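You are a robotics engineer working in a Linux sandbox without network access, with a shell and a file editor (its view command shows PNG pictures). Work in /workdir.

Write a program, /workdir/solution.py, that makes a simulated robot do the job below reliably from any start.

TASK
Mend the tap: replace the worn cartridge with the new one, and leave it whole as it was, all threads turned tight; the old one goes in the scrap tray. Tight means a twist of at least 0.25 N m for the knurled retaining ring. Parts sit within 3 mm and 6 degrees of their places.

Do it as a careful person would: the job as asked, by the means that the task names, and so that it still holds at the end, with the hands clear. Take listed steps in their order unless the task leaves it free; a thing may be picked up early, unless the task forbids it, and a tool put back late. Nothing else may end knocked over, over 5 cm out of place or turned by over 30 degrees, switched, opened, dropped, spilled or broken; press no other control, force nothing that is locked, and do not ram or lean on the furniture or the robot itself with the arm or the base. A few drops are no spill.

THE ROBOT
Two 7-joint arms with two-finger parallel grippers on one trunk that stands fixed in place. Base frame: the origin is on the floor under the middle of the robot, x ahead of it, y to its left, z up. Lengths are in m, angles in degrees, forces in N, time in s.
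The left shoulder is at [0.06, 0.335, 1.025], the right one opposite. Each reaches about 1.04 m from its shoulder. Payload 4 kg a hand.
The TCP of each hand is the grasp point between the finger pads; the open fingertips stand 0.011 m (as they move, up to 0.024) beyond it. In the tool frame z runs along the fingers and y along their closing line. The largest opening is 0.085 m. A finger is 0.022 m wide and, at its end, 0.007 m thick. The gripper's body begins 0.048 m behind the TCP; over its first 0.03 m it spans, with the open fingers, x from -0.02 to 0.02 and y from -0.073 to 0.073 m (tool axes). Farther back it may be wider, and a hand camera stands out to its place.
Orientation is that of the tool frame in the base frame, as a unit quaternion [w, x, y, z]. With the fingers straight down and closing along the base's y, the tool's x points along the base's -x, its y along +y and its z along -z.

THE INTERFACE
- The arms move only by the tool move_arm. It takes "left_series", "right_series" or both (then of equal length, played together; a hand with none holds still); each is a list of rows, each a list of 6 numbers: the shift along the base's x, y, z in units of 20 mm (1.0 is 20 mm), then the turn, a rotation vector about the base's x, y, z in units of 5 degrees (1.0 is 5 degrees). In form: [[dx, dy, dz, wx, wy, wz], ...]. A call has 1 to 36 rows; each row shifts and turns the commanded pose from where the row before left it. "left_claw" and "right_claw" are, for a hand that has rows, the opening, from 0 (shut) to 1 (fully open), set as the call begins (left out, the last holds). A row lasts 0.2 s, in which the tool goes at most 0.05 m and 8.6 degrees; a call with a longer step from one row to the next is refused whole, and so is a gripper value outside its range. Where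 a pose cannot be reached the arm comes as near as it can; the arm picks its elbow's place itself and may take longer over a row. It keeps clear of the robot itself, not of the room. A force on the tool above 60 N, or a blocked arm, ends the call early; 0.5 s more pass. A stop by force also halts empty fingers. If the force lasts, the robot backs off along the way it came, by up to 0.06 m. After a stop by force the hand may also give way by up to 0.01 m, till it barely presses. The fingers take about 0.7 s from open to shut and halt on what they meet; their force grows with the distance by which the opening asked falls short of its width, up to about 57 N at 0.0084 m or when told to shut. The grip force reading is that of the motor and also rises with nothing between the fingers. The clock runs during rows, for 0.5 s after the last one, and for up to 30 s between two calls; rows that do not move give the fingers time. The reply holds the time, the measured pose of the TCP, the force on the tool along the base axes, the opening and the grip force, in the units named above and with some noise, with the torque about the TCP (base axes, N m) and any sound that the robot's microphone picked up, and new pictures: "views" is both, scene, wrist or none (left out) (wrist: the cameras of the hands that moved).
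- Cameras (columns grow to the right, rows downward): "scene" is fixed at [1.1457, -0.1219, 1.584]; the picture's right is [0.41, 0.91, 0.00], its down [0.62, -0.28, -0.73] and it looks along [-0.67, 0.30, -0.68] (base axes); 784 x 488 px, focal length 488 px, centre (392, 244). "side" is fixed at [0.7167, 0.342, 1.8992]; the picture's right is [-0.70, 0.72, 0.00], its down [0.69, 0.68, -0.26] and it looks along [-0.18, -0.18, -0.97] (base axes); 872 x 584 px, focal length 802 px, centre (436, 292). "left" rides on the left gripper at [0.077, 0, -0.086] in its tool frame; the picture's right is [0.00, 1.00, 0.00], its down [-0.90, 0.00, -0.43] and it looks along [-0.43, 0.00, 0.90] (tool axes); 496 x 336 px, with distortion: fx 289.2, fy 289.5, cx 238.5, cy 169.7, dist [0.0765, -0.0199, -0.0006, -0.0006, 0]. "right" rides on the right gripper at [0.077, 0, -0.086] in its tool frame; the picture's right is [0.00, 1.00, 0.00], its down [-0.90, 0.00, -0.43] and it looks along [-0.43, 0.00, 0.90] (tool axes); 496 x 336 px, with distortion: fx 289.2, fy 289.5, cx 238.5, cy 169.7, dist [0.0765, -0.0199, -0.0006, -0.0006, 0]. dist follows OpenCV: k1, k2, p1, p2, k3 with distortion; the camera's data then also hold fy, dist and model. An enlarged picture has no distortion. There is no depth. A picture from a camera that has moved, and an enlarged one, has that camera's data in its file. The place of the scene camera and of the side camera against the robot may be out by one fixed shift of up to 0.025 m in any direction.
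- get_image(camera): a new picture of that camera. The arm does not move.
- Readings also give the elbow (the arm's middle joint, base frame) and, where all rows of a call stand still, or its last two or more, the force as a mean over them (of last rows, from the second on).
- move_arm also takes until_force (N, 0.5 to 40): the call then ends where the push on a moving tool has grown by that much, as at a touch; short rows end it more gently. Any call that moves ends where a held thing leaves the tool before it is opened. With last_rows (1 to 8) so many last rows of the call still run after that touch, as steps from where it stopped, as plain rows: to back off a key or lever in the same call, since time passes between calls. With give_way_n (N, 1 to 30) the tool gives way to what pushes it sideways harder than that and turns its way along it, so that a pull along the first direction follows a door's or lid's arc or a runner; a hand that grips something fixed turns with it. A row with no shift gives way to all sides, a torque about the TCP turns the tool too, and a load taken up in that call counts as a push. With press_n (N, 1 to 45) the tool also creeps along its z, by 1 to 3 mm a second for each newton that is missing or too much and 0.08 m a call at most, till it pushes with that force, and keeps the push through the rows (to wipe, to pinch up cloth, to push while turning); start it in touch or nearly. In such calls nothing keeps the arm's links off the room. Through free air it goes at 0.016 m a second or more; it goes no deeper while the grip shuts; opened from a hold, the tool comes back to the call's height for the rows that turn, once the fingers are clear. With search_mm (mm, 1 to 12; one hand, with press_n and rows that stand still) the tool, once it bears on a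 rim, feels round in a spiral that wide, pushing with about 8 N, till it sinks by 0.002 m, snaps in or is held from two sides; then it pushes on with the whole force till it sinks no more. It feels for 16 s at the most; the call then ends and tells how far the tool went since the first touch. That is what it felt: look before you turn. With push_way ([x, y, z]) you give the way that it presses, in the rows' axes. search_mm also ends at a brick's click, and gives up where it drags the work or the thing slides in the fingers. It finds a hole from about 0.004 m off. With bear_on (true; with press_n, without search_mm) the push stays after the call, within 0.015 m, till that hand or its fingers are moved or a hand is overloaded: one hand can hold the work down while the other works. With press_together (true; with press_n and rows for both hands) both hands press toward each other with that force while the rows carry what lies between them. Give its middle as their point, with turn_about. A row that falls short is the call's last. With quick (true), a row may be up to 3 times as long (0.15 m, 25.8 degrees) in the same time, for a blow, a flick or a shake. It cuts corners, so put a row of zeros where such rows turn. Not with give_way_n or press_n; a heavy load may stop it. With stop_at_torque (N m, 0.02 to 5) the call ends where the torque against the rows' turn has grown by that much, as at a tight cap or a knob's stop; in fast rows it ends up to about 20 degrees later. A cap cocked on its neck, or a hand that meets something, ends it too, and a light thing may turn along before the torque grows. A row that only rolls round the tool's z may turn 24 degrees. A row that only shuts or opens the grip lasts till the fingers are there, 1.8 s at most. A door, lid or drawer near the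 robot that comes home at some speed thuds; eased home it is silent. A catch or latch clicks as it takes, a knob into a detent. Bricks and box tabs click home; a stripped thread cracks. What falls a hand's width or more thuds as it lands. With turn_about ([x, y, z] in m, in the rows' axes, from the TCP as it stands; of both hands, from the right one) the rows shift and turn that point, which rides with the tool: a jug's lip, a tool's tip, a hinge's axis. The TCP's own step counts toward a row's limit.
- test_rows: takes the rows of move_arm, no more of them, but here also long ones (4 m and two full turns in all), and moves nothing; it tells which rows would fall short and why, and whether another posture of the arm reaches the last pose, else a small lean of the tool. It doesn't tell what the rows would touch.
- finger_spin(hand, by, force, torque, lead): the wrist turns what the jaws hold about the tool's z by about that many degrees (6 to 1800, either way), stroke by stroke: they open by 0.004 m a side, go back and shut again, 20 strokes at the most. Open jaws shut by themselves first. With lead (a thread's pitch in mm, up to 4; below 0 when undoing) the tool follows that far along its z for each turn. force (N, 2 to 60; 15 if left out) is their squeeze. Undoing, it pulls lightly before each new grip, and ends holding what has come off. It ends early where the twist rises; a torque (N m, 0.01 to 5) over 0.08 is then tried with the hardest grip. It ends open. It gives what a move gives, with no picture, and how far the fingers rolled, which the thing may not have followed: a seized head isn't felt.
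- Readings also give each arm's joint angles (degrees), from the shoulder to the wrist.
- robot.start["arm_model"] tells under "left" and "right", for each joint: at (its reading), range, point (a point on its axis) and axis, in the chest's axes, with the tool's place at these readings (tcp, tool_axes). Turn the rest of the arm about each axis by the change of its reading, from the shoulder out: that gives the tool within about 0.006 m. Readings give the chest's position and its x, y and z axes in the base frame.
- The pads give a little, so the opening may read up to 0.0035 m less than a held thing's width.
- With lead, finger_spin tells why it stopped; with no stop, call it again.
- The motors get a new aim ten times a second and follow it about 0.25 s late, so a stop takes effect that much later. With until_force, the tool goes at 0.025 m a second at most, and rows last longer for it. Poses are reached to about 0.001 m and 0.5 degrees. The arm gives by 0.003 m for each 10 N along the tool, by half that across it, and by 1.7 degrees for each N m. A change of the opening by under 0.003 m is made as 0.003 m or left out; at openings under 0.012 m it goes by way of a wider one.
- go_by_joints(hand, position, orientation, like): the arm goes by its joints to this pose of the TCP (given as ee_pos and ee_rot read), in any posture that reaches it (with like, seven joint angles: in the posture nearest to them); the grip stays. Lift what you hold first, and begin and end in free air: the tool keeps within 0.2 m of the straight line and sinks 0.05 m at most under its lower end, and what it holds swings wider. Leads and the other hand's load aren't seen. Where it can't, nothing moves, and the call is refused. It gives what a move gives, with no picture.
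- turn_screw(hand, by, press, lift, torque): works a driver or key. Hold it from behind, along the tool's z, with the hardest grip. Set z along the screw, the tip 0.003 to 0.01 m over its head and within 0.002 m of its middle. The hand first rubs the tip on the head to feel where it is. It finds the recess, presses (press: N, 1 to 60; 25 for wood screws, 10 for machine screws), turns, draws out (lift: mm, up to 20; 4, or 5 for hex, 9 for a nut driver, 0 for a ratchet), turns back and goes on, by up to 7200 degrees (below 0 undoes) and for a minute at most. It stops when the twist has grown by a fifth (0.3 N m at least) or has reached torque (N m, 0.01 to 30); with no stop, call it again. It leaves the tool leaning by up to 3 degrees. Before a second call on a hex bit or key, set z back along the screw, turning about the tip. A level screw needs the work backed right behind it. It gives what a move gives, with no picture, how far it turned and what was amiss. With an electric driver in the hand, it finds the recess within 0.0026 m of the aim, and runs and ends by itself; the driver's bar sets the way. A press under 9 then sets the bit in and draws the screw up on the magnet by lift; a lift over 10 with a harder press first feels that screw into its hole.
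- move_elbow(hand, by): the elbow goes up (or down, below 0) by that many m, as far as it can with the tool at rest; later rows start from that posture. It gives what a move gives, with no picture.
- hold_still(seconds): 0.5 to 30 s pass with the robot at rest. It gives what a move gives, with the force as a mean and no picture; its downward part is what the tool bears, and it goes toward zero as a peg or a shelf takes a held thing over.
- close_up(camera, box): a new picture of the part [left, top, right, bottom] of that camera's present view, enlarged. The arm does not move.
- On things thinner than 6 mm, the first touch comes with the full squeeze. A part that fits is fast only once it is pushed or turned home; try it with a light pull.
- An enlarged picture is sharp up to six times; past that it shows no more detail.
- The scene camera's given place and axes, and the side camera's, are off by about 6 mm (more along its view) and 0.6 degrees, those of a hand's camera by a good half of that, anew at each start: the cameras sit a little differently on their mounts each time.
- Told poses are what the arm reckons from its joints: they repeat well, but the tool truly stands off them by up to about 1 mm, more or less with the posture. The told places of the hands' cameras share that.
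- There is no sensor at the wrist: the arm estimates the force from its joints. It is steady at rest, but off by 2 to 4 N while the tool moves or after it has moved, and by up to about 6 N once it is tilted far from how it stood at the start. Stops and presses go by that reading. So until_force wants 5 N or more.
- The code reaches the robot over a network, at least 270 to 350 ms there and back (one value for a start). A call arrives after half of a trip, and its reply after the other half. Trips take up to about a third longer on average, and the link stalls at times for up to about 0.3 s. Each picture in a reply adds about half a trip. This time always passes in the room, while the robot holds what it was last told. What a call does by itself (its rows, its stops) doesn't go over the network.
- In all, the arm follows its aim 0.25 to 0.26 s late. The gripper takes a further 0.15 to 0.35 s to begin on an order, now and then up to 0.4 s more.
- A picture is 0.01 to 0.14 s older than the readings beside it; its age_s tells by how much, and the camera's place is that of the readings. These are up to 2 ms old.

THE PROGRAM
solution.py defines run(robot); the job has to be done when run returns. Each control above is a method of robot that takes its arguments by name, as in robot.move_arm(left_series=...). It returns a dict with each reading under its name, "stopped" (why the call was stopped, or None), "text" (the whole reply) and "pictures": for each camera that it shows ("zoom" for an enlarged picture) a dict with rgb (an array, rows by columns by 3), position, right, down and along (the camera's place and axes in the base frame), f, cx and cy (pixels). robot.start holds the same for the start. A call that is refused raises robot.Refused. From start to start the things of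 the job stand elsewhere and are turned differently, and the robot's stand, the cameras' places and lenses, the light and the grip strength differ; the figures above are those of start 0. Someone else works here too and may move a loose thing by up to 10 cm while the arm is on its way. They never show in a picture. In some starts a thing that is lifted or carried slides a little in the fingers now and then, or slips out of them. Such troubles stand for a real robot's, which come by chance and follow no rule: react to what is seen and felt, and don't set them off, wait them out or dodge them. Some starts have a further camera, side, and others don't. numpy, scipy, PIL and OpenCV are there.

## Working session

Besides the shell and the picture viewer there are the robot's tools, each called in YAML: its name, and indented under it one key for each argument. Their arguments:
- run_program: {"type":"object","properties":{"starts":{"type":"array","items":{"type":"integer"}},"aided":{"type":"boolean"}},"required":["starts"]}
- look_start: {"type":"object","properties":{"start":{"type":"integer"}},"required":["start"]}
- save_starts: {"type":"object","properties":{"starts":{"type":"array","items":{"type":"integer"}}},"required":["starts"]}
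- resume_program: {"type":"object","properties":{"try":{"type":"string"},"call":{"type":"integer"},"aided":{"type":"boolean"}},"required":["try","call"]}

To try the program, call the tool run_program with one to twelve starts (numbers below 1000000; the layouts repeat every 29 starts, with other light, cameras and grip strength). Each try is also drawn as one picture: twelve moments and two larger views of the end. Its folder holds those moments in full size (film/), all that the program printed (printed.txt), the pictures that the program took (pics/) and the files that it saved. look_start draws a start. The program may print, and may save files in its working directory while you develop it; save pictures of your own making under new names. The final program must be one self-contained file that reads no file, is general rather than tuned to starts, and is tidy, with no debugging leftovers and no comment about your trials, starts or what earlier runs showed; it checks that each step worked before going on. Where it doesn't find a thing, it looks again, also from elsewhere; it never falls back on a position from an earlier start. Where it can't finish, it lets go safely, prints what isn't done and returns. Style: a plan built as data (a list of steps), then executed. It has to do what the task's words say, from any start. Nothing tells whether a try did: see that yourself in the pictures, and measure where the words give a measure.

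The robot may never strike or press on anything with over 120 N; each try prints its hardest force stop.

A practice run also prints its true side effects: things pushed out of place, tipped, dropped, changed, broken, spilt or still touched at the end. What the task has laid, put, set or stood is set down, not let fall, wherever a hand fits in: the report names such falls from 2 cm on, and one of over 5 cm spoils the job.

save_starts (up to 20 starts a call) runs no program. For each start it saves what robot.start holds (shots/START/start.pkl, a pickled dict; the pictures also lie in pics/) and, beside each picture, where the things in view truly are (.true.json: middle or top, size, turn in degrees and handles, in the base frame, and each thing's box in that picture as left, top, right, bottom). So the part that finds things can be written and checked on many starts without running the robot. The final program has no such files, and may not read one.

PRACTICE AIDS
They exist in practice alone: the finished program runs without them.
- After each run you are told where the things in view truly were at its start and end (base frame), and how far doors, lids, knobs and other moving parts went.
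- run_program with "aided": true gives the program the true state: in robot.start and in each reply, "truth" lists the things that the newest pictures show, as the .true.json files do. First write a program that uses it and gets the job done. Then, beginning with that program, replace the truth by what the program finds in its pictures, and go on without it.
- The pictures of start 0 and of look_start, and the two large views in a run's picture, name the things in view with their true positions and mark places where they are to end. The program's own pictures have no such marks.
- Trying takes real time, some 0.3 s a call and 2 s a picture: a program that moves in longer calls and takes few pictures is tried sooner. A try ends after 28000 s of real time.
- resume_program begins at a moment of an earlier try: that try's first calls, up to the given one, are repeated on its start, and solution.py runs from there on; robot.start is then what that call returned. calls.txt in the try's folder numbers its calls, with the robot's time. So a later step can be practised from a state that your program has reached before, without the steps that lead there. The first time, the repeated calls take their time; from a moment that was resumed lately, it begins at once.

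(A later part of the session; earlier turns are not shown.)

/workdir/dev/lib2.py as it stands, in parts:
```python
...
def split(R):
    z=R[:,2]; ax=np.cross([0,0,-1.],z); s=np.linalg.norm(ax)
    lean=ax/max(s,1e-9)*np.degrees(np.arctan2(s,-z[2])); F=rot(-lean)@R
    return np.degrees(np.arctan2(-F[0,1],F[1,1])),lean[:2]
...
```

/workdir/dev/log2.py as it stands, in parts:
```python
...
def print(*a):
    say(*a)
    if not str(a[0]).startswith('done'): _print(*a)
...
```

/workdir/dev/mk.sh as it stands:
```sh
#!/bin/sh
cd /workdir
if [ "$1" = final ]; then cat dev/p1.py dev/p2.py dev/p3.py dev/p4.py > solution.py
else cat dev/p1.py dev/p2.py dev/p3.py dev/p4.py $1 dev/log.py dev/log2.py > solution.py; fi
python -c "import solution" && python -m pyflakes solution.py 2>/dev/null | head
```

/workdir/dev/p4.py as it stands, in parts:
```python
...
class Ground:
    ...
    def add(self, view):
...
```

```bash
cd /workdir; cat dev/p4.py
```

```text
# ---------------------------------------------------------------- room on the bench

class Ground:
    """A map of where the bench is bare wood, round the tap."""
    HALF, STEP = 0.42, 0.004

    def __init__(self, tap, views):
        self.centre = spot(tap)
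        maps = [view.from_above(self.centre, self.HALF, self.STEP) for view in views]
        self.points = maps[0][0]
        local = carried(inverse(tap), self.points)
        self.border = inside(local, widened(PLATE, 0.035)) & ~inside(local, widened(PLATE, 0.012))
        self.hue = np.median(np.concatenate([self.hue_of(rgb[known & self.border]) for _, rgb, known in maps]), 0)
        self.bare = np.zeros(self.border.shape, bool)
        for view in views:
            self.add(view)

    @staticmethod
    def hue_of(rgb):
        return np.log((rgb[..., ::2] + 5) / (rgb[..., 1:2] + 5))

    def add(self, view):
        _, rgb, known = view.from_above(self.centre, self.HALF, self.STEP)
        red, blue = np.moveaxis(self.hue_of(rgb) - self.hue, -1, 0)
        wood = (red > -0.09) & (red < 0.17) & (blue > -0.22) & (blue < 0.10) & (rgb[..., 0] > 70)
        self.bare = (self.bare | known & wood) & ~(known & (is_red(rgb) | is_blue(rgb)))
        bare = 1 - cv2.morphologyEx(1 - self.bare.astype(np.uint8), cv2.MORPH_OPEN, np.ones((2, 2)))
        labels = cv2.connectedComponents(bare)[1]
        bare &= np.isin(labels, labels[self.border])
        self.distance = cv2.distanceTransform(np.pad(bare, 1), cv2.DIST_L2, 5)[1:-1, 1:-1] * self.STEP

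    def room(self, points):
        """How far it is from each point to the nearest thing on the bench, or to its edge."""
        cells = np.round((points - self.points[0, 0])[..., :2] / self.STEP).astype(int)
        return self.distance[tuple(np.moveaxis(np.clip(cells, 0, len(self.distance) - 1), -1, 0))]


def hand_balls(opening):
    """Middles and radii of balls that wrap the fingers, knuckles, body and camera, in tool axes."""
    half = [(0, opening / 2 + 0.005, 0.010, 0.012), (0, opening / 2 + 0.014, -0.018, 0.018), (0, 0.055, -0.055, 0.022),
            (0, 0, -0.09, 0.045), (0, 0, -0.15, 0.048), (0.08, 0.02, -0.095, 0.028)]
    balls = np.array([(x, side * y, z, radius) for x, y, z, radius in half for side in (-1, 1)])
    return balls[:, :3], balls[:, 3]


def distance_to_rod(points, start, end):
    share = np.clip((points - start) @ (end - start) / norm(end - start) ** 2, 0, 1)
    return norm(points - start - share[..., None] * (end - start), axis=-1)


def grasp_pose(part, pose, yaw, lean):
    """The tool's pose that takes an upright part with the ends of the pads."""
    axes, angle = leant(yaw, lean), np.radians(abs(lean))
    pad = spot(pose) + (part.tips + 0.007 * np.cos(angle) + 0.011 * np.sin(angle)) * UP
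    return frame(pad - (fingertips(part.width) - 0.007) * axes[:, 2], axes)


def backed_off(tool, distance):
    return tool @ frame(-distance * UP)


# ---------------------------------------------------------------- the job

BENCH_GUESS = 0.85  # only to find the tap; its true height is measured there
TRAVEL = 0.215  # the TCP's height over the bench between places
PLAY = 0.022  # how much wider than a part the fingers open
MOUNT_PLAY = np.array([0.003, 0.003, 0.003, 0.35, 0.35, 0.35])


class Job:
    """What is known of the work, and the moves and looks that the steps are made of."""

    def __init__(self, robot):
        self.robot = robot
        self.arms = [Arm(robot, name) for name in ("left", "right")]
        self.arm = self.tap = self.tray = self.ground = None
        self.bench = BENCH_GUESS
        self.poses = {}
        self.held = self.in_hand = None

    # ---- getting about

    def outward(self, pose):
        """The yaw at which the wrist is in the middle of its range, over a pose."""
        return self.arm.linkage.azimuth(spot(pose)) + 180

    def reaches(self, *poses):
        linkage = self.arm.linkage
        return all(abs(linkage.twist(pose)) < 145 and linkage.posture(pose) is not None for pose in poses)

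    def leaning(self, point, axes, place):
        """The first pose place(axes) that is within reach, with the tool leant ever more outward."""
        hinge = heading(self.arm.linkage.azimuth(point) - 90)
        for lean in [*range(0, 52, 4), -8, -16]:
            pose = place(turn(lean * hinge) @ axes)
            if self.arm.linkage.posture(pose) is not None:
                return pose
        raise Trouble("the place is out of reach")

    def overhead(self, tool):
        point = np.r_[spot(tool)[:2], self.bench + TRAVEL]
        return self.leaning(point, tool[:3, :3], lambda axes: frame(point, axes))

    def facing(self, point, yaw, height=TRAVEL, lean=0):
        """A pose at a height over the bench, with the fingers pointing at a point."""
        drop = self.bench + height - point[2]
        return self.leaning(point, leant(yaw, lean), lambda axes: frame(point + axes[:, 2] * drop / axes[2, 2], axes))

    def rise(self):
        """Go up to the height of travel, at first without turning the tool."""
        arm = self.arm
        short = self.bench + TRAVEL - arm.pose[2, 3]
        if short > 0.01:
            arm.move(raised(arm.aim, min(short, 0.055)), pace=0.012)
        if short > 0.065:
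            arm.move(self.overhead(arm.aim))

    def travel(self, tool, opening=None):
        self.rise()
        self.arm.move(tool, opening)
        if self.held is not None and self.arm.opening < self.held.width - 0.008:
            raise Slip("the fingers are empty")

    def clearance(self, tools, part):
        """How far the hand stays from other things on its way down to each of these poses."""
        middles, radii = hand_balls(part.width + PLAY)
        balls = carried(tools, middles)
        rods = [(self.tap, rod) for rod in TAP_RODS]
        rods += [(pose, rod) for other, pose in self.poses.items() if other is not part for rod in other.shape.rods]
        gaps = np.where(balls[..., 2] - radii < self.bench + 0.03, self.ground.room(balls), 1.0)
        for (pose, (start, end, radius)), lift in itertools.product(rods, (0, 0.03, 0.06, 0.09)):
            gaps = np.minimum(gaps, distance_to_rod(balls + lift * UP, *carried(pose, [start, end])) - radius)
        return (gaps - radii).min(-1)

    # ---- looking

    def look_at(self, point, yaw, height=TRAVEL, lean=0):
        self.travel(self.facing(point, yaw, height, lean), None if self.held else FULL_OPENING)
        return self.arm.look()

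    def looks_round(self, pose, yaw, wide=0.13):
        """Views of a place: from above, from other sides, and then of the bench round it."""
        point, middle = np.r_[spot(pose)[:2], self.bench], self.outward(pose)
        yield self.look_at(point, yaw)
        for twist in (-70, 70):
            yield self.look_at(point, middle + twist, TRAVEL + 0.03)
        for way in range(0, 360, 90):
            aside = upright(point + wide * heading(yaw_of(self.tap) + way))
            if 0.33 < norm((spot(aside) - self.arm.linkage.shoulder)[:2]) < 0.88:
                yield self.look_at(spot(aside), self.outward(aside), TRAVEL + 0.06)

    def on_tap(self, height, yaw=None):
        return upright(carried(self.tap, [height * UP])[0], yaw_of(self.tap) if yaw is None else yaw)

    def is_on_tap(self, pose):
        return apart(pose, self.tap) < 0.012 and pose[2, 3] > self.bench + 0.06

    def track_tap(self, view, half=0.0):
        """Follow the tap, which stands loose, by its plate; tell whether that was seen."""
        start = self.tap
        if half:
            guess = match_tap(view, spot(self.tap), half)[1]
            start = frame(spot(guess), turn(wrap(yaw_of(guess) - yaw_of(start)) * UP) @ start[:3, :3])
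        pose, share = refine([view], TAP, start, np.array([0.003, 0.003, 0, 0, 0, 2]), (0.005, 0.003, 0.001, 0.001))
        if share < 0.6:
            return not half and self.track_tap(view, 0.12)
        for part, place in self.poses.items():
            if self.is_on_tap(place):
                self.poses[part] = pose @ inverse(self.tap) @ place
        self.tap = pose
        return True

    def find(self, view, part, near, half):
        """The pose of a part that stands on the tap or on the bench within half of near, or None."""
        guesses = []
        if apart(near, self.tap) < half + 0.02:
            shifts = grid(span(0.001, 0.001), span(0.001, 0.001), np.arange(0, 0.007, 0.001))
            guesses += upright_guesses(view, part, [spot(self.on_tap(part.seat))], shifts)
        centres = np.r_[spot(near)[:2], self.bench] + grid(span(half, 0.04), span(half, 0.04), [0])
        if part is WORN:
            centres += TRAY_FLOOR / 2 * UP
        guesses += upright_guesses(view, part, centres, grid(span(0.02, 0.002), span(0.02, 0.002), [0]))
        fits = [merit(view, part.shape, guess, [0.001, 0.001, 0.0007, 0, 0, 3]) for guess in guesses]
        fits = [(score, pose) for score, pose in fits if score > 0.45 and colour_fits(view, part, pose)]
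        return max(fits, key=lambda fit: fit[0])[1] if fits else None

    def locate(self, part, yaw=None):
        """Find a part again, at or round the place where it was last."""
        last = self.poses[part]
        for view in self.looks_round(last, self.outward(last) if yaw is None else yaw):
            self.ground.add(view)
            if apart(last, self.tap) < 0.05 and not self.track_tap(view):
                continue
            below = upright(spot(view.tool) - view.tool[:3, 2] * (view.tool[2, 3] - self.bench) / view.tool[2, 2])
            pose = self.find(view, part, below, 0.12)
            if pose is not None:
                self.poses[part] = pose
                return view
        raise Trouble(f"the {part.name} is not to be seen")

    def pinpoint(self, part, view):
        """Place a part exactly, from an enlargement of the present view."""
        pose = self.poses[part]
        close = self.arm.enlarge(view, carried(pose, [0.025 * UP])[0], 0.05 if part is HANDLE else 0.04)
        play = [0.0004, 0.0004, 0.003] if self.is_on_tap(pose) else [0.002, 0.002, 0.00005]
        score, pose = merit(close, part.shape, pose, play + [0, 0, 2], (0.002, 0.001, 0.0005))
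        if score < 0.4:
            raise Trouble(f"the {part.name} is not where it was seen")
        self.poses[part] = pose
        return pose

    def inspect(self, part):
        """How far a part on the tap stands over its seat."""
        pose = self.pinpoint(part, self.locate(part))
        if not self.is_on_tap(pose):
            raise Trouble(f"the {part.name} is not on the tap")
        return pose[2, 3] - self.on_tap(part.seat)[2, 3]

    def find_tray(self):
        for view in self.looks_round(self.tray, self.outward(self.tray)):
            found = tray_patches(view, spot(self.tray), 0.26)
            if found:
                self.tray = found[0]
                return view
        raise Trouble("the scrap tray is not to be seen")

    # ---- taking and letting go

    def tool_for(self, pose):
        """The tool's pose that brings the held part to a pose."""
        return pose @ inverse(self.in_hand)

    def choose_grasp(self, part):
        """The yaw and the lean of a grasp that is clear of other things and can take the part to its place."""
        pose, middle = self.poses[part], self.outward(self.poses[part])
        on_tap = self.is_on_tap(pose)
        if part is HANDLE:  # on the flats of its hub, with the lever under the camera
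            yaws = yaw_of(pose) + np.array([168.75, 191.25, 146.25, 213.75, 11.25, -11.25, 33.75, -33.75])
            costs = np.array([0, 0, 1, 1, 2, 2, 3, 3]) * 0.004
        else:
            yaws = middle + np.arange(-120, 121, 20)
            costs = np.zeros(len(yaws))
        options = [(yaw, lean, cost + 0.00005 * abs(wrap(yaw - middle)) + 0.0012 * lean)
                   for yaw, cost in zip(yaws, costs) for lean in range(0, 42, 6)]
        tools = np.array([grasp_pose(part, pose, yaw, lean) for yaw, lean, _ in options])
        gaps = np.zeros(len(tools)) if on_tap else self.clearance(tools, part)
        scores = np.minimum(gaps, 0.015) + 3 * np.minimum(gaps, 0.003) - [cost for _, _, cost in options]
        for index in np.argsort(-scores):
            (yaw, lean, _), tool = options[index], tools[index]
            goal = raised(self.tray, TRAY_FLOOR) if part is WORN else self.on_tap(part.seat)
            goal_yaw = yaw + yaw_of(goal) - yaw_of(pose) if part is HANDLE else self.outward(goal)
            there = grasp_pose(part, goal, goal_yaw, lean)
            if self.reaches(tool, raised(tool, 0.06), there, raised(there, 0.06)):
                return yaw, lean
        raise Trouble(f"the {part.name} is out of reach")

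    def approach(self, part):
        """Bring the open fingers round a part, looking at it again on the way."""
        arm = self.arm
        self.locate(part, self.choose_grasp(part)[0])
        yaw, lean = self.choose_grasp(part)
        seen = self.poses[part]
        hover = backed_off(grasp_pose(part, seen, yaw, lean), 0.06)
        self.travel(self.overhead(hover), part.width + PLAY)
        arm.move(hover)
        pose = self.pinpoint(part, arm.look())
        if part is HANDLE:
            yaw += wrap(yaw_of(pose) - yaw_of(seen))
        else:
            self.poses[part] = pose = upright(spot(pose), yaw)
        grasp = grasp_pose(part, pose, yaw, lean)
        arm.move(backed_off(grasp, 0.04))
        if arm.feel_to(grasp, 0.004) and arm.feel_to(grasp):
            raise Trouble(f"the fingers met something on their way to the {part.name}")

    def shut_on(self, part):
        self.arm.grip(0)
        if abs(self.arm.opening - part.width) > 0.003:
            raise Trouble(f"the fingers have missed the {part.name}")

    def take(self, part):
        """Have a part in the fingers, lifted clear of where it was."""
        if self.held is not part:
            self.approach(part)
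            on_tap = self.is_on_tap(self.poses[part])
            if part is RING and on_tap:
                self.unscrew()
            else:
                self.shut_on(part)
                self.in_hand = inverse(self.arm.pose) @ self.poses[part]
            self.in_hand[1, 3] = 0
            self.held = part
            if on_tap and self.arm.shift(0.03, rows=15):
                raise Trouble(f"the {part.name} does not come off")
        self.travel(self.overhead(self.arm.aim))

    def unscrew(self):
        """Undo the ring stroke by stroke, pulling lightly after each, till it comes away."""
        arm, stroke = self.arm, 200
        for _ in range(12):
            pose = self.poses[RING] = upright(spot(self.poses[RING]), self.outward(self.tap) - stroke / 2)
            arm.move(grasp_pose(RING, pose, yaw_of(pose), 0), RING.width + 0.016)
            self.shut_on(RING)
            self.in_hand, start = inverse(arm.pose) @ pose, arm.pose[2, 3]
            arm.shift(0.001)
            arm.shift(PITCH * stroke / 360, stroke, rows=12)
            arm.shift(0.002)
            if arm.pose[2, 3] - start > 0.0026:
                return
            arm.grip(RING.width + 0.016)
            self.poses[RING][2, 3] = min(pose[2, 3] + PITCH * stroke / 360, self.on_tap(RING.seat + 0.0045)[2, 3])
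        raise Trouble("the ring does not come off")

    def let_go(self):
        part, self.held = self.held, None
        self.poses[part] = self.arm.pose @ self.in_hand
        self.arm.grip(part.width + PLAY)
        self.rise()

    def set_down(self, pose, over=0.02):
        """Lower the held part till it stands at a pose, and let go of it."""
        arm, tool = self.arm, self.tool_for(pose)
        self.travel(self.overhead(tool))
        arm.move(raised(tool, 0.06))
        met = arm.feel_to(raised(tool, over), 0.005)
        for _ in range(2):
            if not met or arm.pose[2, 3] > tool[2, 3] + 0.003:
                met = arm.feel_to(raised(tool, -0.01))
        if not met or arm.pose[2, 3] > tool[2, 3] + over:
            raise Trouble(f"the {self.held.name} does not come to rest at the right height")
        self.let_go()

    def choose_place(self):
        """A pose on bare bench for the held part, with room for the hand."""
        points = self.ground.points[::4, ::4].reshape(-1, 3)
        reach = norm((points - self.arm.linkage.shoulder)[:, :2], axis=1)
        points = points[(self.ground.room(points) > 0.032) & (reach > 0.36) & (reach < 0.69)]
        offset = yaw_of(self.arm.pose @ self.in_hand) - yaw_and_lean(self.arm.pose)[0]
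        twists = np.tile(np.arange(-120, 121, 30), len(points))
        points = np.repeat(points, 9, 0)
        if not len(points):
            raise Trouble("there is no room on the bench")
        yaws = self.arm.linkage.azimuth(points) + 180 + twists + offset
        poses = frame(points, turn(np.outer(yaws, UP)))
        tools = self.tool_for(poses)
        room = self.ground.room(points)
        if self.held is HANDLE:
            room = np.minimum(room, self.ground.room(points + 0.055 * heading(yaws)) + 0.03)
        loose = [self.tray] + [pose for part, pose in self.poses.items() if part is not self.held]
        alone = np.min([norm((points - spot(pose))[:, :2], axis=1) for pose in loose], 0)
        gaps = self.clearance(tools, self.held)
        scores = (np.minimum(room, 0.07) + np.minimum(gaps, 0.025) + 5 * np.minimum(gaps, 0.005)
                  + 0.3 * np.minimum(alone, 0.13) + 3 * np.minimum(alone, 0.075)
                  - 0.03 * norm(points - spot(self.tap), axis=1) - 0.00005 * np.abs(twists))
        for index in np.argsort(-scores)[:400]:
            if self.reaches(tools[index], raised(tools[index], 0.07)):
                return poses[index]
        raise Trouble("there is no room within reach")

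    def put_on_bench(self):
        for _ in range(3):
            pose = self.choose_place()
            self.travel(self.overhead(self.tool_for(pose)))
            room = self.ground.room(spot(pose))
            self.ground.add(self.arm.look())
            if self.ground.room(spot(pose)) > min(room - 0.008, 0.05):
                break
        self.set_down(pose)

    def recover(self, trouble):
        """Get into a state from which a step can begin again."""
        arm = self.arm
        if arm is None:
            return
        if self.held is not None and (isinstance(trouble, Slip) or arm.opening < self.held.width - 0.008):
            self.poses[self.held], self.held = upright(spot(arm.pose @ self.in_hand), yaw_of(self.poses[self.held])), None
        arm.aim = arm.pose
        if self.held is None:
            arm.play([STILL] * 4, max(arm.opening + 0.012, 0.07))
        self.rise()


# ---------------------------------------------------------------- the steps

def find_tap(job):
    """Pick out the tap from afar, then make sure of it from above with the nearer hand."""
    middle, tried = np.array([0.55, 0, job.bench]), []
    for arm in job.arms:
        arm.rest()
    views = [View(job.robot.get_image(camera="scene")["pictures"]["scene"])] + [arm.look() for arm in job.arms]
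    views += [View(picture) for name, picture in job.robot.start["pictures"].items() if name == "side"]
    guesses = [pose for _, pose in sorted((match_tap(view, middle, 0.5) for view in views), key=lambda fit: -fit[0])]
    for guess in guesses + [upright([0.52, y, job.bench]) for y in (0.12, -0.12, 0.4, -0.4)]:
        arm = min(job.arms, key=lambda arm: norm(spot(guess) - arm.linkage.shoulder))
        if any(apart(guess, other) < 0.05 for other in tried) or not 0.35 < norm((spot(guess) - arm.linkage.shoulder)[:2]) < 0.75:
            continue
        tried.append(guess)
        if job.arm not in (None, arm):
            job.arm.rest()
        job.arm = arm
        arm.swing_to(job.facing(spot(guess), job.outward(guess), 0.31))
        view = arm.look()
        pose = match_tap(view, spot(guess), 0.25)[1]
        job.tap, share = refine([view], TAP, pose, np.array([0.01, 0.01, 0.01, 0, 0, 3]), (0.008, 0.005, 0.003, 0.002))
        if share > 0.6:
            nearer = min(job.arms, key=lambda arm: norm(spot(job.tap) - arm.linkage.shoulder))
            if nearer is not arm:
                arm.rest()
                job.arm = nearer
                nearer.swing_to(job.facing(spot(job.tap), job.outward(job.tap), 0.31))
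            job.bench = job.tap[2, 3]
            return
    raise Trouble("the tap is not to be seen")


def measure_tap(job):
    """Look at the tap from all round: that gives its axis, the bench's height and how the camera truly sits."""
    arm, top, middle = job.arm, spot(job.on_tap(0.1)), job.outward(job.tap)
    views = [job.look_at(top, middle + twist, height, lean) for twist, height, lean in
             ((-120, 0.28, 12), (-85, 0.22, -14), (0, 0.25, 0), (85, 0.22, 14), (120, 0.28, -12))]
    play = np.array([0.005, 0.005, 0.005, 0, 0, 2])
    pose, _ = refine(views, TAP, job.tap, play, (0.009, 0.006, 0.004, 0.002), MOUNT_PLAY)
    pose, share = refine(views, WHOLE_TAP, pose, play + [0, 0, 0, 0.1, 0.1, 0], (0.002, 0.001, 0.001), MOUNT_PLAY)
    if share < 0.7:
        arm.mount[:] = 0
        raise Trouble("the views of the tap do not agree")
    job.tap, job.bench = pose, pose[2, 3]
    job.poses = {part: job.on_tap(part.seat) for part in (HANDLE, RING, WORN)}
    job.ground = Ground(pose, views)


def find_loose_things(job):
    """Find the new cartridge and the scrap tray, and map the bare bench on the way."""
    ground, tried = spot(job.tap), []
    job.tray = None
    job.poses.pop(NEW, None)
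    for count, view in enumerate(job.looks_round(job.tap, job.outward(job.tap), 0.24)):
        job.ground.add(view)
        if job.tray is None:
            job.tray = next(iter(tray_patches(view, ground, 0.48)), None)
        for guess in blue_patches(view, ground, 0.48):
            pose = job.find(view, NEW, guess, 0)
            if pose is not None and NEW not in job.poses:
                job.poses[NEW] = pose
    if job.tray is None or NEW not in job.poses:
        raise Trouble("the new cartridge and the scrap tray are not both to be seen")


def put_aside(job, part):
    job.take(part)
    job.put_on_bench()
    job.locate(part, yaw_and_lean(job.arm.pose)[0])
    if job.is_on_tap(job.poses[part]):
        raise Trouble(f"the {part.name} is still on the tap")


def scrap(job, part):
    job.take(part)
    job.find_tray()
    job.set_down(upright(spot(job.tray) + TRAY_FLOOR * UP, job.outward(job.tray)))
    view = job.find_tray()
    points, rgb, known = view.from_above(spot(job.tray) + 0.015 * UP, 0.07, 0.002)
    floor = inside(carried(inverse(job.tray), points), widened(TRAY, -0.012))
    if (floor & known & ~is_red(rgb)).sum() * 0.002 ** 2 < 0.0006:
        raise Trouble(f"the {part.name} is not in the tray")


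def set_on(job, part):
    """Carry a part to the tap, line it up as it lies in the fingers, and lower it into place."""
    arm = job.arm
    job.take(part)
    yaw = None if part is HANDLE else job.outward(job.tap)
    job.travel(job.overhead(job.tool_for(job.on_tap(part.free, yaw))))
    for _ in range(3):
        arm.move(job.tool_for(job.on_tap(part.free, yaw)))
        view, expected = arm.look(), arm.pose @ job.in_hand
        if not job.track_tap(view):
            raise Trouble("the tap is not to be seen")
        close = arm.enlarge(view, carried(expected, [0.025 * UP])[0], 0.045)
        pose, share = held_pose(view, close, part, expected)
        if share > 0.55:
            job.in_hand = inverse(arm.pose) @ pose
        if share <= 0.55 or tilt_of(pose) < 3:
            break
    arm.move(job.tool_for(job.on_tap(part.free, yaw)))
    seated = job.tool_for(job.on_tap(part.seat, yaw))

    def is_high():
        return arm.pose[2, 3] > seated[2, 3] + part.proud

    for _ in range(2):
        if is_high():
            arm.feel_to(raised(seated, -0.004))
    if is_high():
        arm.play([STILL] * 2, press_n=10, search_mm=5, push_way=[0, 0, -1])
    if is_high():
        raise Trouble(f"the {part.name} does not go down into its place")
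    job.let_go()
    if job.inspect(part) > part.proud:
        raise Trouble(f"the {part.name} stands too high")
    if part is HANDLE and abs(wrap(yaw_of(job.poses[part]) - yaw_of(job.tap))) > 3.5:
        raise Trouble("the lever does not point along the spout")


def grip_ring(job, height, twist):
    job.arm.move(grasp_pose(RING, job.on_tap(RING.seat + height), job.outward(job.tap) + twist, 0), RING.width + 0.016)


def screw_down(job):
    """Start the ring on its thread under a light push, and spin it down to its seat."""
    arm = job.arm
    for _ in range(4):
        height = job.poses[RING][2, 3] - job.on_tap(RING.seat)[2, 3]
        job.travel(job.overhead(grasp_pose(RING, job.tap, job.outward(job.tap) + 90, 0)), RING.width + 0.016)
        grip_ring(job, height, 90)
        if height > 0.003:
            job.shut_on(RING)
            arm.shift(yaw=-160, rows=14, press_n=8)
            arm.grip(RING.width + 0.016)
            grip_ring(job, height - 0.0005, 70)
        for _ in range(3):
            if arm.spin(by=1200, force=30, lead=1000 * PITCH, torque=0.3):
                break
        if job.inspect(RING) < 0.0015:
            return
    raise Trouble("the ring does not run down its thread")


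def tighten(job):
    """Turn the ring on by small steps till the arm's give shows about twice the twist that is asked for."""
    arm = job.arm
    job.travel(job.overhead(grasp_pose(RING, job.tap, job.outward(job.tap) + 70, 0)), RING.width + 0.016)
    for _ in range(8):
        grip_ring(job, 0, 70)
        job.shut_on(RING)

        def lag():
            return wrap(yaw_and_lean(arm.pose)[0] - yaw_and_lean(arm.aim)[0])

        trail = [(lag(), arm.reading("wrist_torque")[2], arm.opening)]
        for _ in range(30):
            arm.shift(yaw=-3)
            trail.append((lag(), arm.reading("wrist_torque")[2], arm.opening))
            if min(step[0] for step in trail[-3:]) > 0.95 or trail[-1][0] > 1.4:
                break
        y0 = yaw_and_lean(arm.pose)[0]
        arm.grip(RING.width + 0.016)
        print("tighten", np.round(np.array(trail) * [1, 1, 1000], 2).tolist()[-12:], len(trail), "spring", round(wrap(y0 - yaw_and_lean(arm.pose)[0]), 2), arm.reading("wrist_torque")[2])
        if len(trail) < 31:
            break
    else:
        raise Trouble("the ring does not come tight")
    if job.inspect(RING) > 0.0015:
        raise Trouble("the ring is tight, but not down on its seat")


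def press_home(job):
    """Press on the handle's top with shut fingers till it snaps onto the stem."""
    arm = job.arm
    top = frame(spot(job.on_tap(HANDLE.seat + 0.034 + fingertips(0))), attitude(job.outward(job.tap)))
    job.travel(job.overhead(top), 0)
    arm.move(raised(top, 0.012))
    arm.feel_to(raised(top, -0.004))
    for force in (20, 35, 45, 45):
        arm.play([STILL] * 5, press_n=force)
    job.rise()
    if job.inspect(HANDLE) > 0.002 or arm.sounds[-1:] != ["snap"]:
        raise Trouble("the handle has not snapped home")


def stand_clear(job):
    job.travel(job.facing(spot(job.tap), job.outward(job.tap), 0.33), FULL_OPENING)
    job.arm.rest()


PLAN = [
    ("find the tap", find_tap),
    ("measure the tap", measure_tap),
    ("find the new cartridge and the scrap tray", find_loose_things),
    ("pull the handle off", put_aside, HANDLE),
    ("unscrew the ring", put_aside, RING),
    ("put the worn cartridge in the scrap tray", scrap, WORN),
    ("put the new cartridge in", set_on, NEW),
    ("set the ring on", set_on, RING),
    ("screw the ring down", screw_down),
    ("tighten the ring", tighten),
    ("set the handle on", set_on, HANDLE),
    ("press the handle home", press_home),
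    ("take the hands clear", stand_clear),
]
TRIES = 5


def attempt(job, action, *details):
    """Do an action; give the trouble that it met, or None."""
    try:
        action(job, *details)
    except (Trouble, job.robot.Refused) as trouble:
        return trouble
    return None


def give_up(job):
    if job.held is not None:
        job.put_on_bench()
    stand_clear(job)


def run(robot):
    job = Job(robot)
    for index, (name, action, *details) in enumerate(PLAN):
        for _ in range(TRIES):
            trouble = attempt(job, action, *details)
            if trouble is None:
                print(f"done: {name}")
                break
            print(f"{name}: {trouble}")
            for _ in range(2):
                if attempt(job, Job.recover, trouble) is None:
                    break
        else:
            if job.ground is not None:
                attempt(job, give_up)
            print("not done: " + "; ".join(step[0] for step in PLAN[index:]))
            return
```

```bash
cd /workdir; cat dev/log.py dev/log2.py dev/ld.py; cat /tmp/t1.py; cat runs/018_start7/trace.txt | head -40
```

```text
# ---- practice logging (not part of the final program)
import pickle as _pk, time as _tm
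_LOG=[]; _TRUE={}; _TAG=['']
class _Spy:
    def __init__(s,robot):
        s._r=robot; s.Refused=robot.Refused; s.start=dict(robot.start); s.n=0; s.last={}
        if 'arm_model' not in s.start:
            s.start['arm_model']=_pk.load(open('/workdir/shots/0/start.pkl','rb'))['arm_model']
        s._keep('start',{},robot.start)
    def _keep(s,name,k,r):
        T={t['name']:t for t in r.get('truth',[])}; _TRUE.update(T)
        if 'clock' in r and 'left_ee_pos' in r: s.last={a:b for a,b in r.items() if a not in('pictures','truth','arm_model')}
        for c,p in r.get('pictures',{}).items():
            q=dict(p); q['rgb']=cv2.imencode('.png',p['rgb'])[1]
            _LOG.append(dict(n=s.n,tag=_TAG[0],cam=k.get('camera',c),zoom=c=='zoom',pic=q,truth=T,reply=s.last))
    def __getattr__(s,name):
        f=getattr(s._r,name)
        def g(**k):
            s.n+=1
            try: r=f(**k)
            except s.Refused as e:
                _CALLS.append('%d %s REFUSED %s'%(s.n,name,e)); raise
            s._keep(name,k,r)
            h=k.get('hand') or ('left' if 'left_series' in k else 'right' if 'right_series' in k else None)
            if h and h+'_ee_pos' in r:
                P=frame(r[h+'_ee_pos'],Rotation.from_quat(np.roll(r[h+'_ee_rot'],-1)).as_matrix()); y,l=yaw_and_lean(P)
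                ex=[l_[:110] for l_ in r['text'].split('\n') if not l_.startswith(('clock','left_','right_','chest','left joints allow','right joints allow')) and 'changed by as much' not in l_]
                o={a:(np.round(np.sum(b,0)*[20,20,20,5,5,5],1).tolist() if 'series' in a else round(b,3) if isinstance(b,float) else b) for a,b in k.items() if a not in('hand','position','orientation','like')}
                _CALLS.append('%d t%.0f %s %s -> %s y%.1f l%.1f F%s w%.4f g%.0f j3 %.0f %s'%(s.n,r['clock'],name[:9],' '.join('%s=%s'%(a.split('_')[-1],b) for a,b in o.items()),r[h+'_ee_pos'],wrap(y),norm(l),r[h+'_ft_force'],r[h+'_width'],r[h+'_grip_force'],r[h+'_joint angles'][2],ex or ''))
            else: _CALLS.append('%d %s %s [pic %d]'%(s.n,name,k.get('camera',''),len(_LOG)-1))
            return r
        return g
_CALLS=[]
def say(*a):
    t=' '.join(str(x) for x in a); _CALLS.append('# '+t)
_run=run
def run(robot):
    try: _run(_Spy(robot))
    finally:
        _pk.dump(_LOG,open('log.pkl','wb')); open('trace.txt','w').write('\n'.join(_CALLS)+'\n')
_NM={'handle':'mixer handle','ring':'knurled retaining ring','worn cartridge':'worn cartridge','new cartridge':'new cartridge'}
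def _tp(part):
    t=_TRUE.get(_NM[part.name])
    if t is None: return None
    p=np.array([*t['centre'][:2],t['foot_top_z'][0]])
    if part is HANDLE: p=p+0.021*heading(t['yaw'])
    return upright(p,t['yaw']+180),t['tilt']
def _cmp(part,pose):
    if pose is None: return 'None'
    t=_tp(part); s='%s tilt %.1f'%(np.round(spot(pose),4).tolist(),tilt_of(pose))
    if t: s+=' err %s true tilt %d'%(np.round((spot(pose)-spot(t[0]))*1000,1).tolist(),t[1])+(' yaw err %.1f'%wrap(yaw_of(pose)-yaw_of(t[0])) if part is HANDLE else '')
    return s
_print=print
def print(*a):
    say(*a)
    if not str(a[0]).startswith('done'): _print(*a)
def _wrap(o,n,f):
    g=getattr(o,n) if o else globals()[n]
    def w(*a,**k):
        r=g(*a,**k); f(r,*a,**k); return r
    setattr(o,n,w) if o else globals().__setitem__(n,w)
_M=[]
_wrap(None,'merit',lambda r,*a:_M.append(round(float(r[0]),2)))
def _ms():
    o=str(_M); _M.clear(); return o
_wrap(Job,'find',lambda r,j,v,part,*a:say('find',part.name,_ms(),_cmp(part,r)))
_wrap(Job,'pinpoint',lambda r,j,part,v:say('pin',part.name,_ms(),_cmp(part,r),'over seat %.1f'%(1000*(r[2,3]-j.on_tap(part.seat)[2,3])),'off axis %.1f'%(1000*apart(r,j.on_tap(part.seat)))))
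_wrap(None,'held_pose',lambda r,v,c,part,e:say('held',part.name,'q %.2f'%r[1],_cmp(part,r[0]),'vs expected',np.round((spot(r[0])-spot(e))@v.tool[:3,:3]*1000,1).tolist()))
_wrap(Job,'track_tap',lambda r,j,*a:say('tap',r,np.round(spot(j.on_tap(0.11)),4).tolist(),round(yaw_of(j.tap),1)))
_wrap(Job,'choose_grasp',lambda r,j,part:say('grasp',part.name,'twist %.0f lean %d'%(wrap(r[0]-j.outward(j.poses[part])),r[1]),'gap %.3f'%j.clearance(grasp_pose(part,j.poses[part],*r)[None],part)[0]))
def _pl(r,j):
    say('place',j.held.name,np.round(spot(inverse(j.tap)@r),3).tolist(),'room %.3f gap %.3f'%(j.ground.room(spot(r)),j.clearance(j.tool_for(r)[None],j.held)[0]))
    im=np.dstack([j.ground.bare*120,np.clip(j.ground.distance*2500,0,255),j.ground.bare*120]).astype(np.uint8); c=(spot(r)-j.ground.points[0,0])/j.ground.STEP
    cv2.circle(im,(int(c[1]),int(c[0])),6,(0,0,255)); cv2.imwrite('my_ground_%s.png'%j.held.name,im)
_wrap(Job,'choose_place',_pl)
_at=attempt
def attempt(job,action,*d):
    _TAG[0]=action.__name__+(' '+d[0].name if d and isinstance(d[0],Part) else ''); say('STEP',_TAG[0]); r=_at(job,action,*d)
    if action.__name__=='measure_tap':
        t=_TRUE.get('knurled retaining ring'); say('mount',np.round(job.arm.mount*[1e3,1e3,1e3,1,1,1],2).tolist(),'tap',np.round(spot(job.on_tap(0.112)),4).tolist(),'tilt %.2f'%tilt_of(job.tap),t and t['centre'])
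    if job.ground is not None:
        _pk.dump(dict(mount=job.arm.mount,tap=job.tap,tray=job.tray,poses={p.name:x for p,x in job.poses.items()},arm=job.arm.name),open('state.pkl','wb'))
    return r
import pickle,cv2,numpy as np
def load(run):
    L=pickle.load(open('/workdir/runs/%s/log.pkl'%run,'rb'))
    for e in L: e['pic']['rgb']=cv2.imdecode(e['pic']['rgb'],1)
    return L
def mont(ims,cols,out,labels=None,W=None,H=None):
    H=H or max(i.shape[0] for i in ims); W=W or max(i.shape[1] for i in ims)
    o=np.zeros((H*((len(ims)+cols-1)//cols),W*cols,3),np.uint8)
    for k,im in enumerate(ims):
        if im.ndim==2: im=np.dstack([im]*3)
        im=np.clip(im,0,255).astype(np.uint8)
        s=min(W/im.shape[1],H/im.shape[0])
        if s!=1: im=cv2.resize(im,None,fx=s,fy=s,interpolation=cv2.INTER_AREA if s<1 else cv2.INTER_CUBIC)[:H,:W]
        im=im.copy()
        if labels: cv2.putText(im,str(labels[k]),(4,14),0,0.45,(0,0,0),3);cv2.putText(im,str(labels[k]),(4,14),0,0.45,(255,255,0),1)
        o[k//cols*H:k//cols*H+im.shape[0],k%cols*W:k%cols*W+im.shape[1]]=im
    cv2.imwrite(out,o[:,:,::-1])
import sys; sys.path.insert(0,'/workdir/dev')
exec(open('/workdir/dev/p1.py').read()+open('/workdir/dev/p2.py').read())
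from ld import *
c_,s_=np.cos(np.radians(25.5)),np.sin(np.radians(25.5))
CAM=frame([0.077,0,-0.086],np.array([[0,1,0],[-c_,0,-s_],[-s_,0,c_]]).T)
WID={'calib':.085,'survey':.085,'start':.085,'far_mixe':.062,'pre_mixe':.062,'hold_mixe':.0392,'set_mixe':.062,'far_knur':.07,'pre_knur':.072,'hold_knur':.0493,'set_knur':.072,'far_worn':.046,'hold_worn':.024,'pre_tray':.024,'set_worn':.047,'far_new ':.046,'pre_new ':.046,'hold_new ':.024,'set_new':.047,'set_tight':.068,'set_handle_tap':.064,'end':.085,'slipped':.076}
def mk(e,mount):
    h=e['cam']
    if h not in('left','right'): return View(e['pic'])
    return View(e['pic'],mount,View(e['pic']).told@inverse(CAM),WID[e['tag']])
def draw(v,shape,pose,im=None,col=(0,255,0),s=2):
    if im is None:
        im=cv2.resize(v.rgb,None,fx=s,fy=s,interpolation=cv2.INTER_CUBIC).clip(0,255).astype(np.uint8)
        c=cv2.resize(v.clear,None,fx=s,fy=s,interpolation=cv2.INTER_NEAREST); im[cv2.Canny((c*255).astype(np.uint8),50,100)>0]=(255,0,255)
    if shape is not None:
        p,_,_=seen_outline(v,shape,pose)
        for u in (v.project(carried(pose,p))+0.5)*s-0.5: cv2.circle(im,(int(np.clip(u[0],-99,9999)*16),int(np.clip(u[1],-99,9999)*16)),12,col,-1,cv2.LINE_AA,4)
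    return im
def mk2(e,mount):
    r=e['reply']; h=e['cam']
    if h not in('left','right'): return View(e['pic'])
    return View(e['pic'],mount,frame(r[h+'_ee_pos'],Rotation.from_quat(np.roll(r[h+'_ee_rot'],-1)).as_matrix()),r[h+'_width'])
# STEP find_tap
1 t12 go_by_joi  -> [0.3, 0.5001, 1.2399] y-54.9 l19.9 F[-0.2, -1.2, 0.5] w0.0851 g0 j3 7 
2 t25 go_by_joi  -> [0.3, -0.5002, 1.24] y55.1 l20.2 F[1.5, 0.1, -0.6] w0.0851 g0 j3 12 
3 get_image scene [pic 4]
4 get_image left [pic 5]
5 get_image right [pic 6]
6 t34 go_by_joi  -> [0.6049, 0.125, 1.1596] y158.8 l4.0 F[2.0, 0.6, 0.6] w0.0851 g0 j3 -0 
7 get_image left [pic 7]
# done: find the tap
# STEP measure_tap
8 t39 move_arm series=[14.7, 33.3, -28.2, -7.1, -6.4, -119.8] claw=1.0 -> [0.6185, 0.1585, 1.1315] y38.3 l10.4 F[0.6, -0.3, 0.3] w0.0851 g0 j3 -22 
9 get_image left [pic 8]
10 t42 move_arm series=[-14.2, -61.8, -60.0, 23.2, -6.7, 35.6] claw=1.0 -> [0.6049, 0.096, 1.0713] y74.4 l14.2 F[2.0, 0.7, 2.1] w0.0851 g0 j3 -6 
11 get_image left [pic 9]
12 t45 move_arm series=[8.1, 28.8, 30.0, -16.3, -6.1, 84.2] claw=1.0 -> [0.6122, 0.125, 1.1006] y159.3 l0.4 F[1.3, 0.2, -2.1] w0.0851 g0 j3 2 
13 get_image left [pic 10]
14 t49 move_arm series=[-13.0, -26.9, -30.0, 8.1, -15.4, 84.2] claw=1.0 -> [0.5987, 0.0987, 1.071] y-115.8 l13.9 F[0.8, 1.8, 1.2] w0.0851 g0 j3 22 
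15 get_image left [pic 11]
16 t52 move_arm series=[6.9, 64.7, 60.0, -26.8, 3.9, 33.8] claw=1.0 -> [0.6057, 0.1635, 1.1314] y-80.7 l12.0 F[1.3, -2.1, 0.7] w0.0851 g0 j3 22 
17 get_image left [pic 12]
```

```bash
cd /workdir; python - <<'E'
s=open('dev/p1.py').read()
s+='''

def widened(box, margin):
    return np.add(box, [-margin, margin, -margin, margin])


def inside(points, box):
    x, y = points[..., 0], points[..., 1]
    return (x > box[0]) & (x < box[1]) & (y > box[2]) & (y < box[3])
'''
open('dev/p1.py','w').write(s)
E
cat > dev/undef.py <<'E'
import ast,builtins,sys,symtable
src=open(sys.argv[1]).read()
top=symtable.symtable(src,'x','exec')
G={s.get_name() for s in top.get_symbols() if s.is_assigned() or s.is_imported() or s.is_namespace()}|set(dir(builtins))
used=set()
def walk(t):
    for s in t.get_symbols():
        if s.is_referenced() and (s.is_global() or t is top):
            used.add(s.get_name())
            if s.get_name() not in G: print('undefined',s.get_name(),'in',t.get_name())
        if t.get_type()=='function' and s.is_local() and s.is_assigned() and not s.is_referenced() and s.get_name()!='_' and not any(s.get_name() in [q.get_name() for q in c.get_symbols()] for c in t.get_children()): print('unused local',s.get_name(),'in',t.get_name())
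    for c in t.get_children(): walk(c)
walk(top)
print('unused globals',[g for g in G-set(dir(builtins))-used])
T=ast.parse(src)
attrs={n.attr for n in ast.walk(T) if isinstance(n,ast.Attribute)}
print('unused methods',[f.name for c in ast.walk(T) if isinstance(c,ast.ClassDef) for f in c.body if isinstance(f,ast.FunctionDef) and f.name not in attrs and not f.name.startswith('__')])
print('long lines',[i+1 for i,l in enumerate(src.split('\n')) if len(l)>120])
E
sed -i '$d' dev/mk.sh; echo 'python -c "import solution"; cat dev/p1.py dev/p2.py dev/p3.py dev/p4.py > /tmp/final.py; python dev/undef.py /tmp/final.py' >> dev/mk.sh; dev/mk.sh
```

```text
unused local corners in rectangle
unused local pose in errors
unused local shape in upright_guesses
unused local pad in held_pose
unused local slides in held_pose
unused local play in held_pose
unused local yaw in go
unused local top in measure_tap
unused local middle in measure_tap
unused local tried in find_loose_things
unused local count in find_loose_things
unused globals ['TRAY_TOP', 'run']
unused methods []
long lines [402, 406, 1001, 1020, 1173]
```

run_program:
  starts: [7]
  aided: true

```text
start 7: the program ran to its end; ended at 504 s after 250 calls; force stops 0; side effects: none; picture: runs/019_start7/film.png
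truly, at the start (base frame, m): new cartridge middle [0.466, 0.052, 0.885], turned -52.0 degrees; knurled retaining ring middle [0.612, 0.124, 0.962], turned -135.0 degrees; mixer handle middle [0.626, 0.139, 0.991], turned -135.0 degrees; mixer tap scrap top [0.402, -0.032, 0.854], turned -141.0 degrees; scrap tray middle [0.402, -0.032, 0.864], turned -141.0 degrees; vice jaw middle [0.529, -0.277, 0.931], slid to 0.03 (shut 0.0, open 0.06); vice handle middle [0.471, -0.335, 0.925], turned to 1800.0 degrees (shut 0.0, open 3600.0)
truly, at the end (base frame, m): new cartridge middle [0.612, 0.123, 0.963], turned -36.0 degrees; knurled retaining ring middle [0.66, 0.242, 0.86], turned 96.0 degrees; mixer handle middle [0.565, -0.051, 0.867], turned 153.0 degrees; worn cartridge middle [0.404, -0.031, 0.89], turned -167.0 degrees; mixer tap scrap top [0.402, -0.032, 0.854], turned -141.0 degrees; vice handle middle [0.471, -0.335, 0.925], turned to 1800.0 degrees (shut 0.0, open 3600.0); vice jaw middle [0.529, -0.277, 0.931], slid to 0.03 (shut 0.0, open 0.06)
truly, parts that move: vice jaw slides from 0 (shut) to 60 (open) mm: 30 at the start, 30 to 30 on the way, 30 at the end; vice handle turns from 0 (shut) to 3600 (open) degrees: 1800 at the start, 1800 to 1800 on the way, 1800 at the end; appliance tester switch turns from 0 (shut) to 24 (open) degrees: -0 at the start, -0 to -0 on the way, -0 at the end; appliance test button slides from 0 (shut) to 4 (open) mm: -0 at the start, -0 to -0 on the way, -0 at the end; heat gun switch turns from 0 (shut) to 24 (open) degrees: -0 at the start, -0 to -0 on the way, -0 at the end; handles drawer slides from 0 (shut) to 359 (open) mm: 0 at the start, 0 to 0 on the way, 0 at the end
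pull the handle off: it slipped out of the fingers
set the ring on: the ring is not where it was seen
set the ring on: it slipped out of the fingers
set the ring on: the ring is not where it was seen
set the ring on: the ring does not go down into its place
set the ring on: the tap is not to be seen
not done: set the ring on; screw the ring down; tighten the ring; set the handle on; press the handle home; take the hands clear
```

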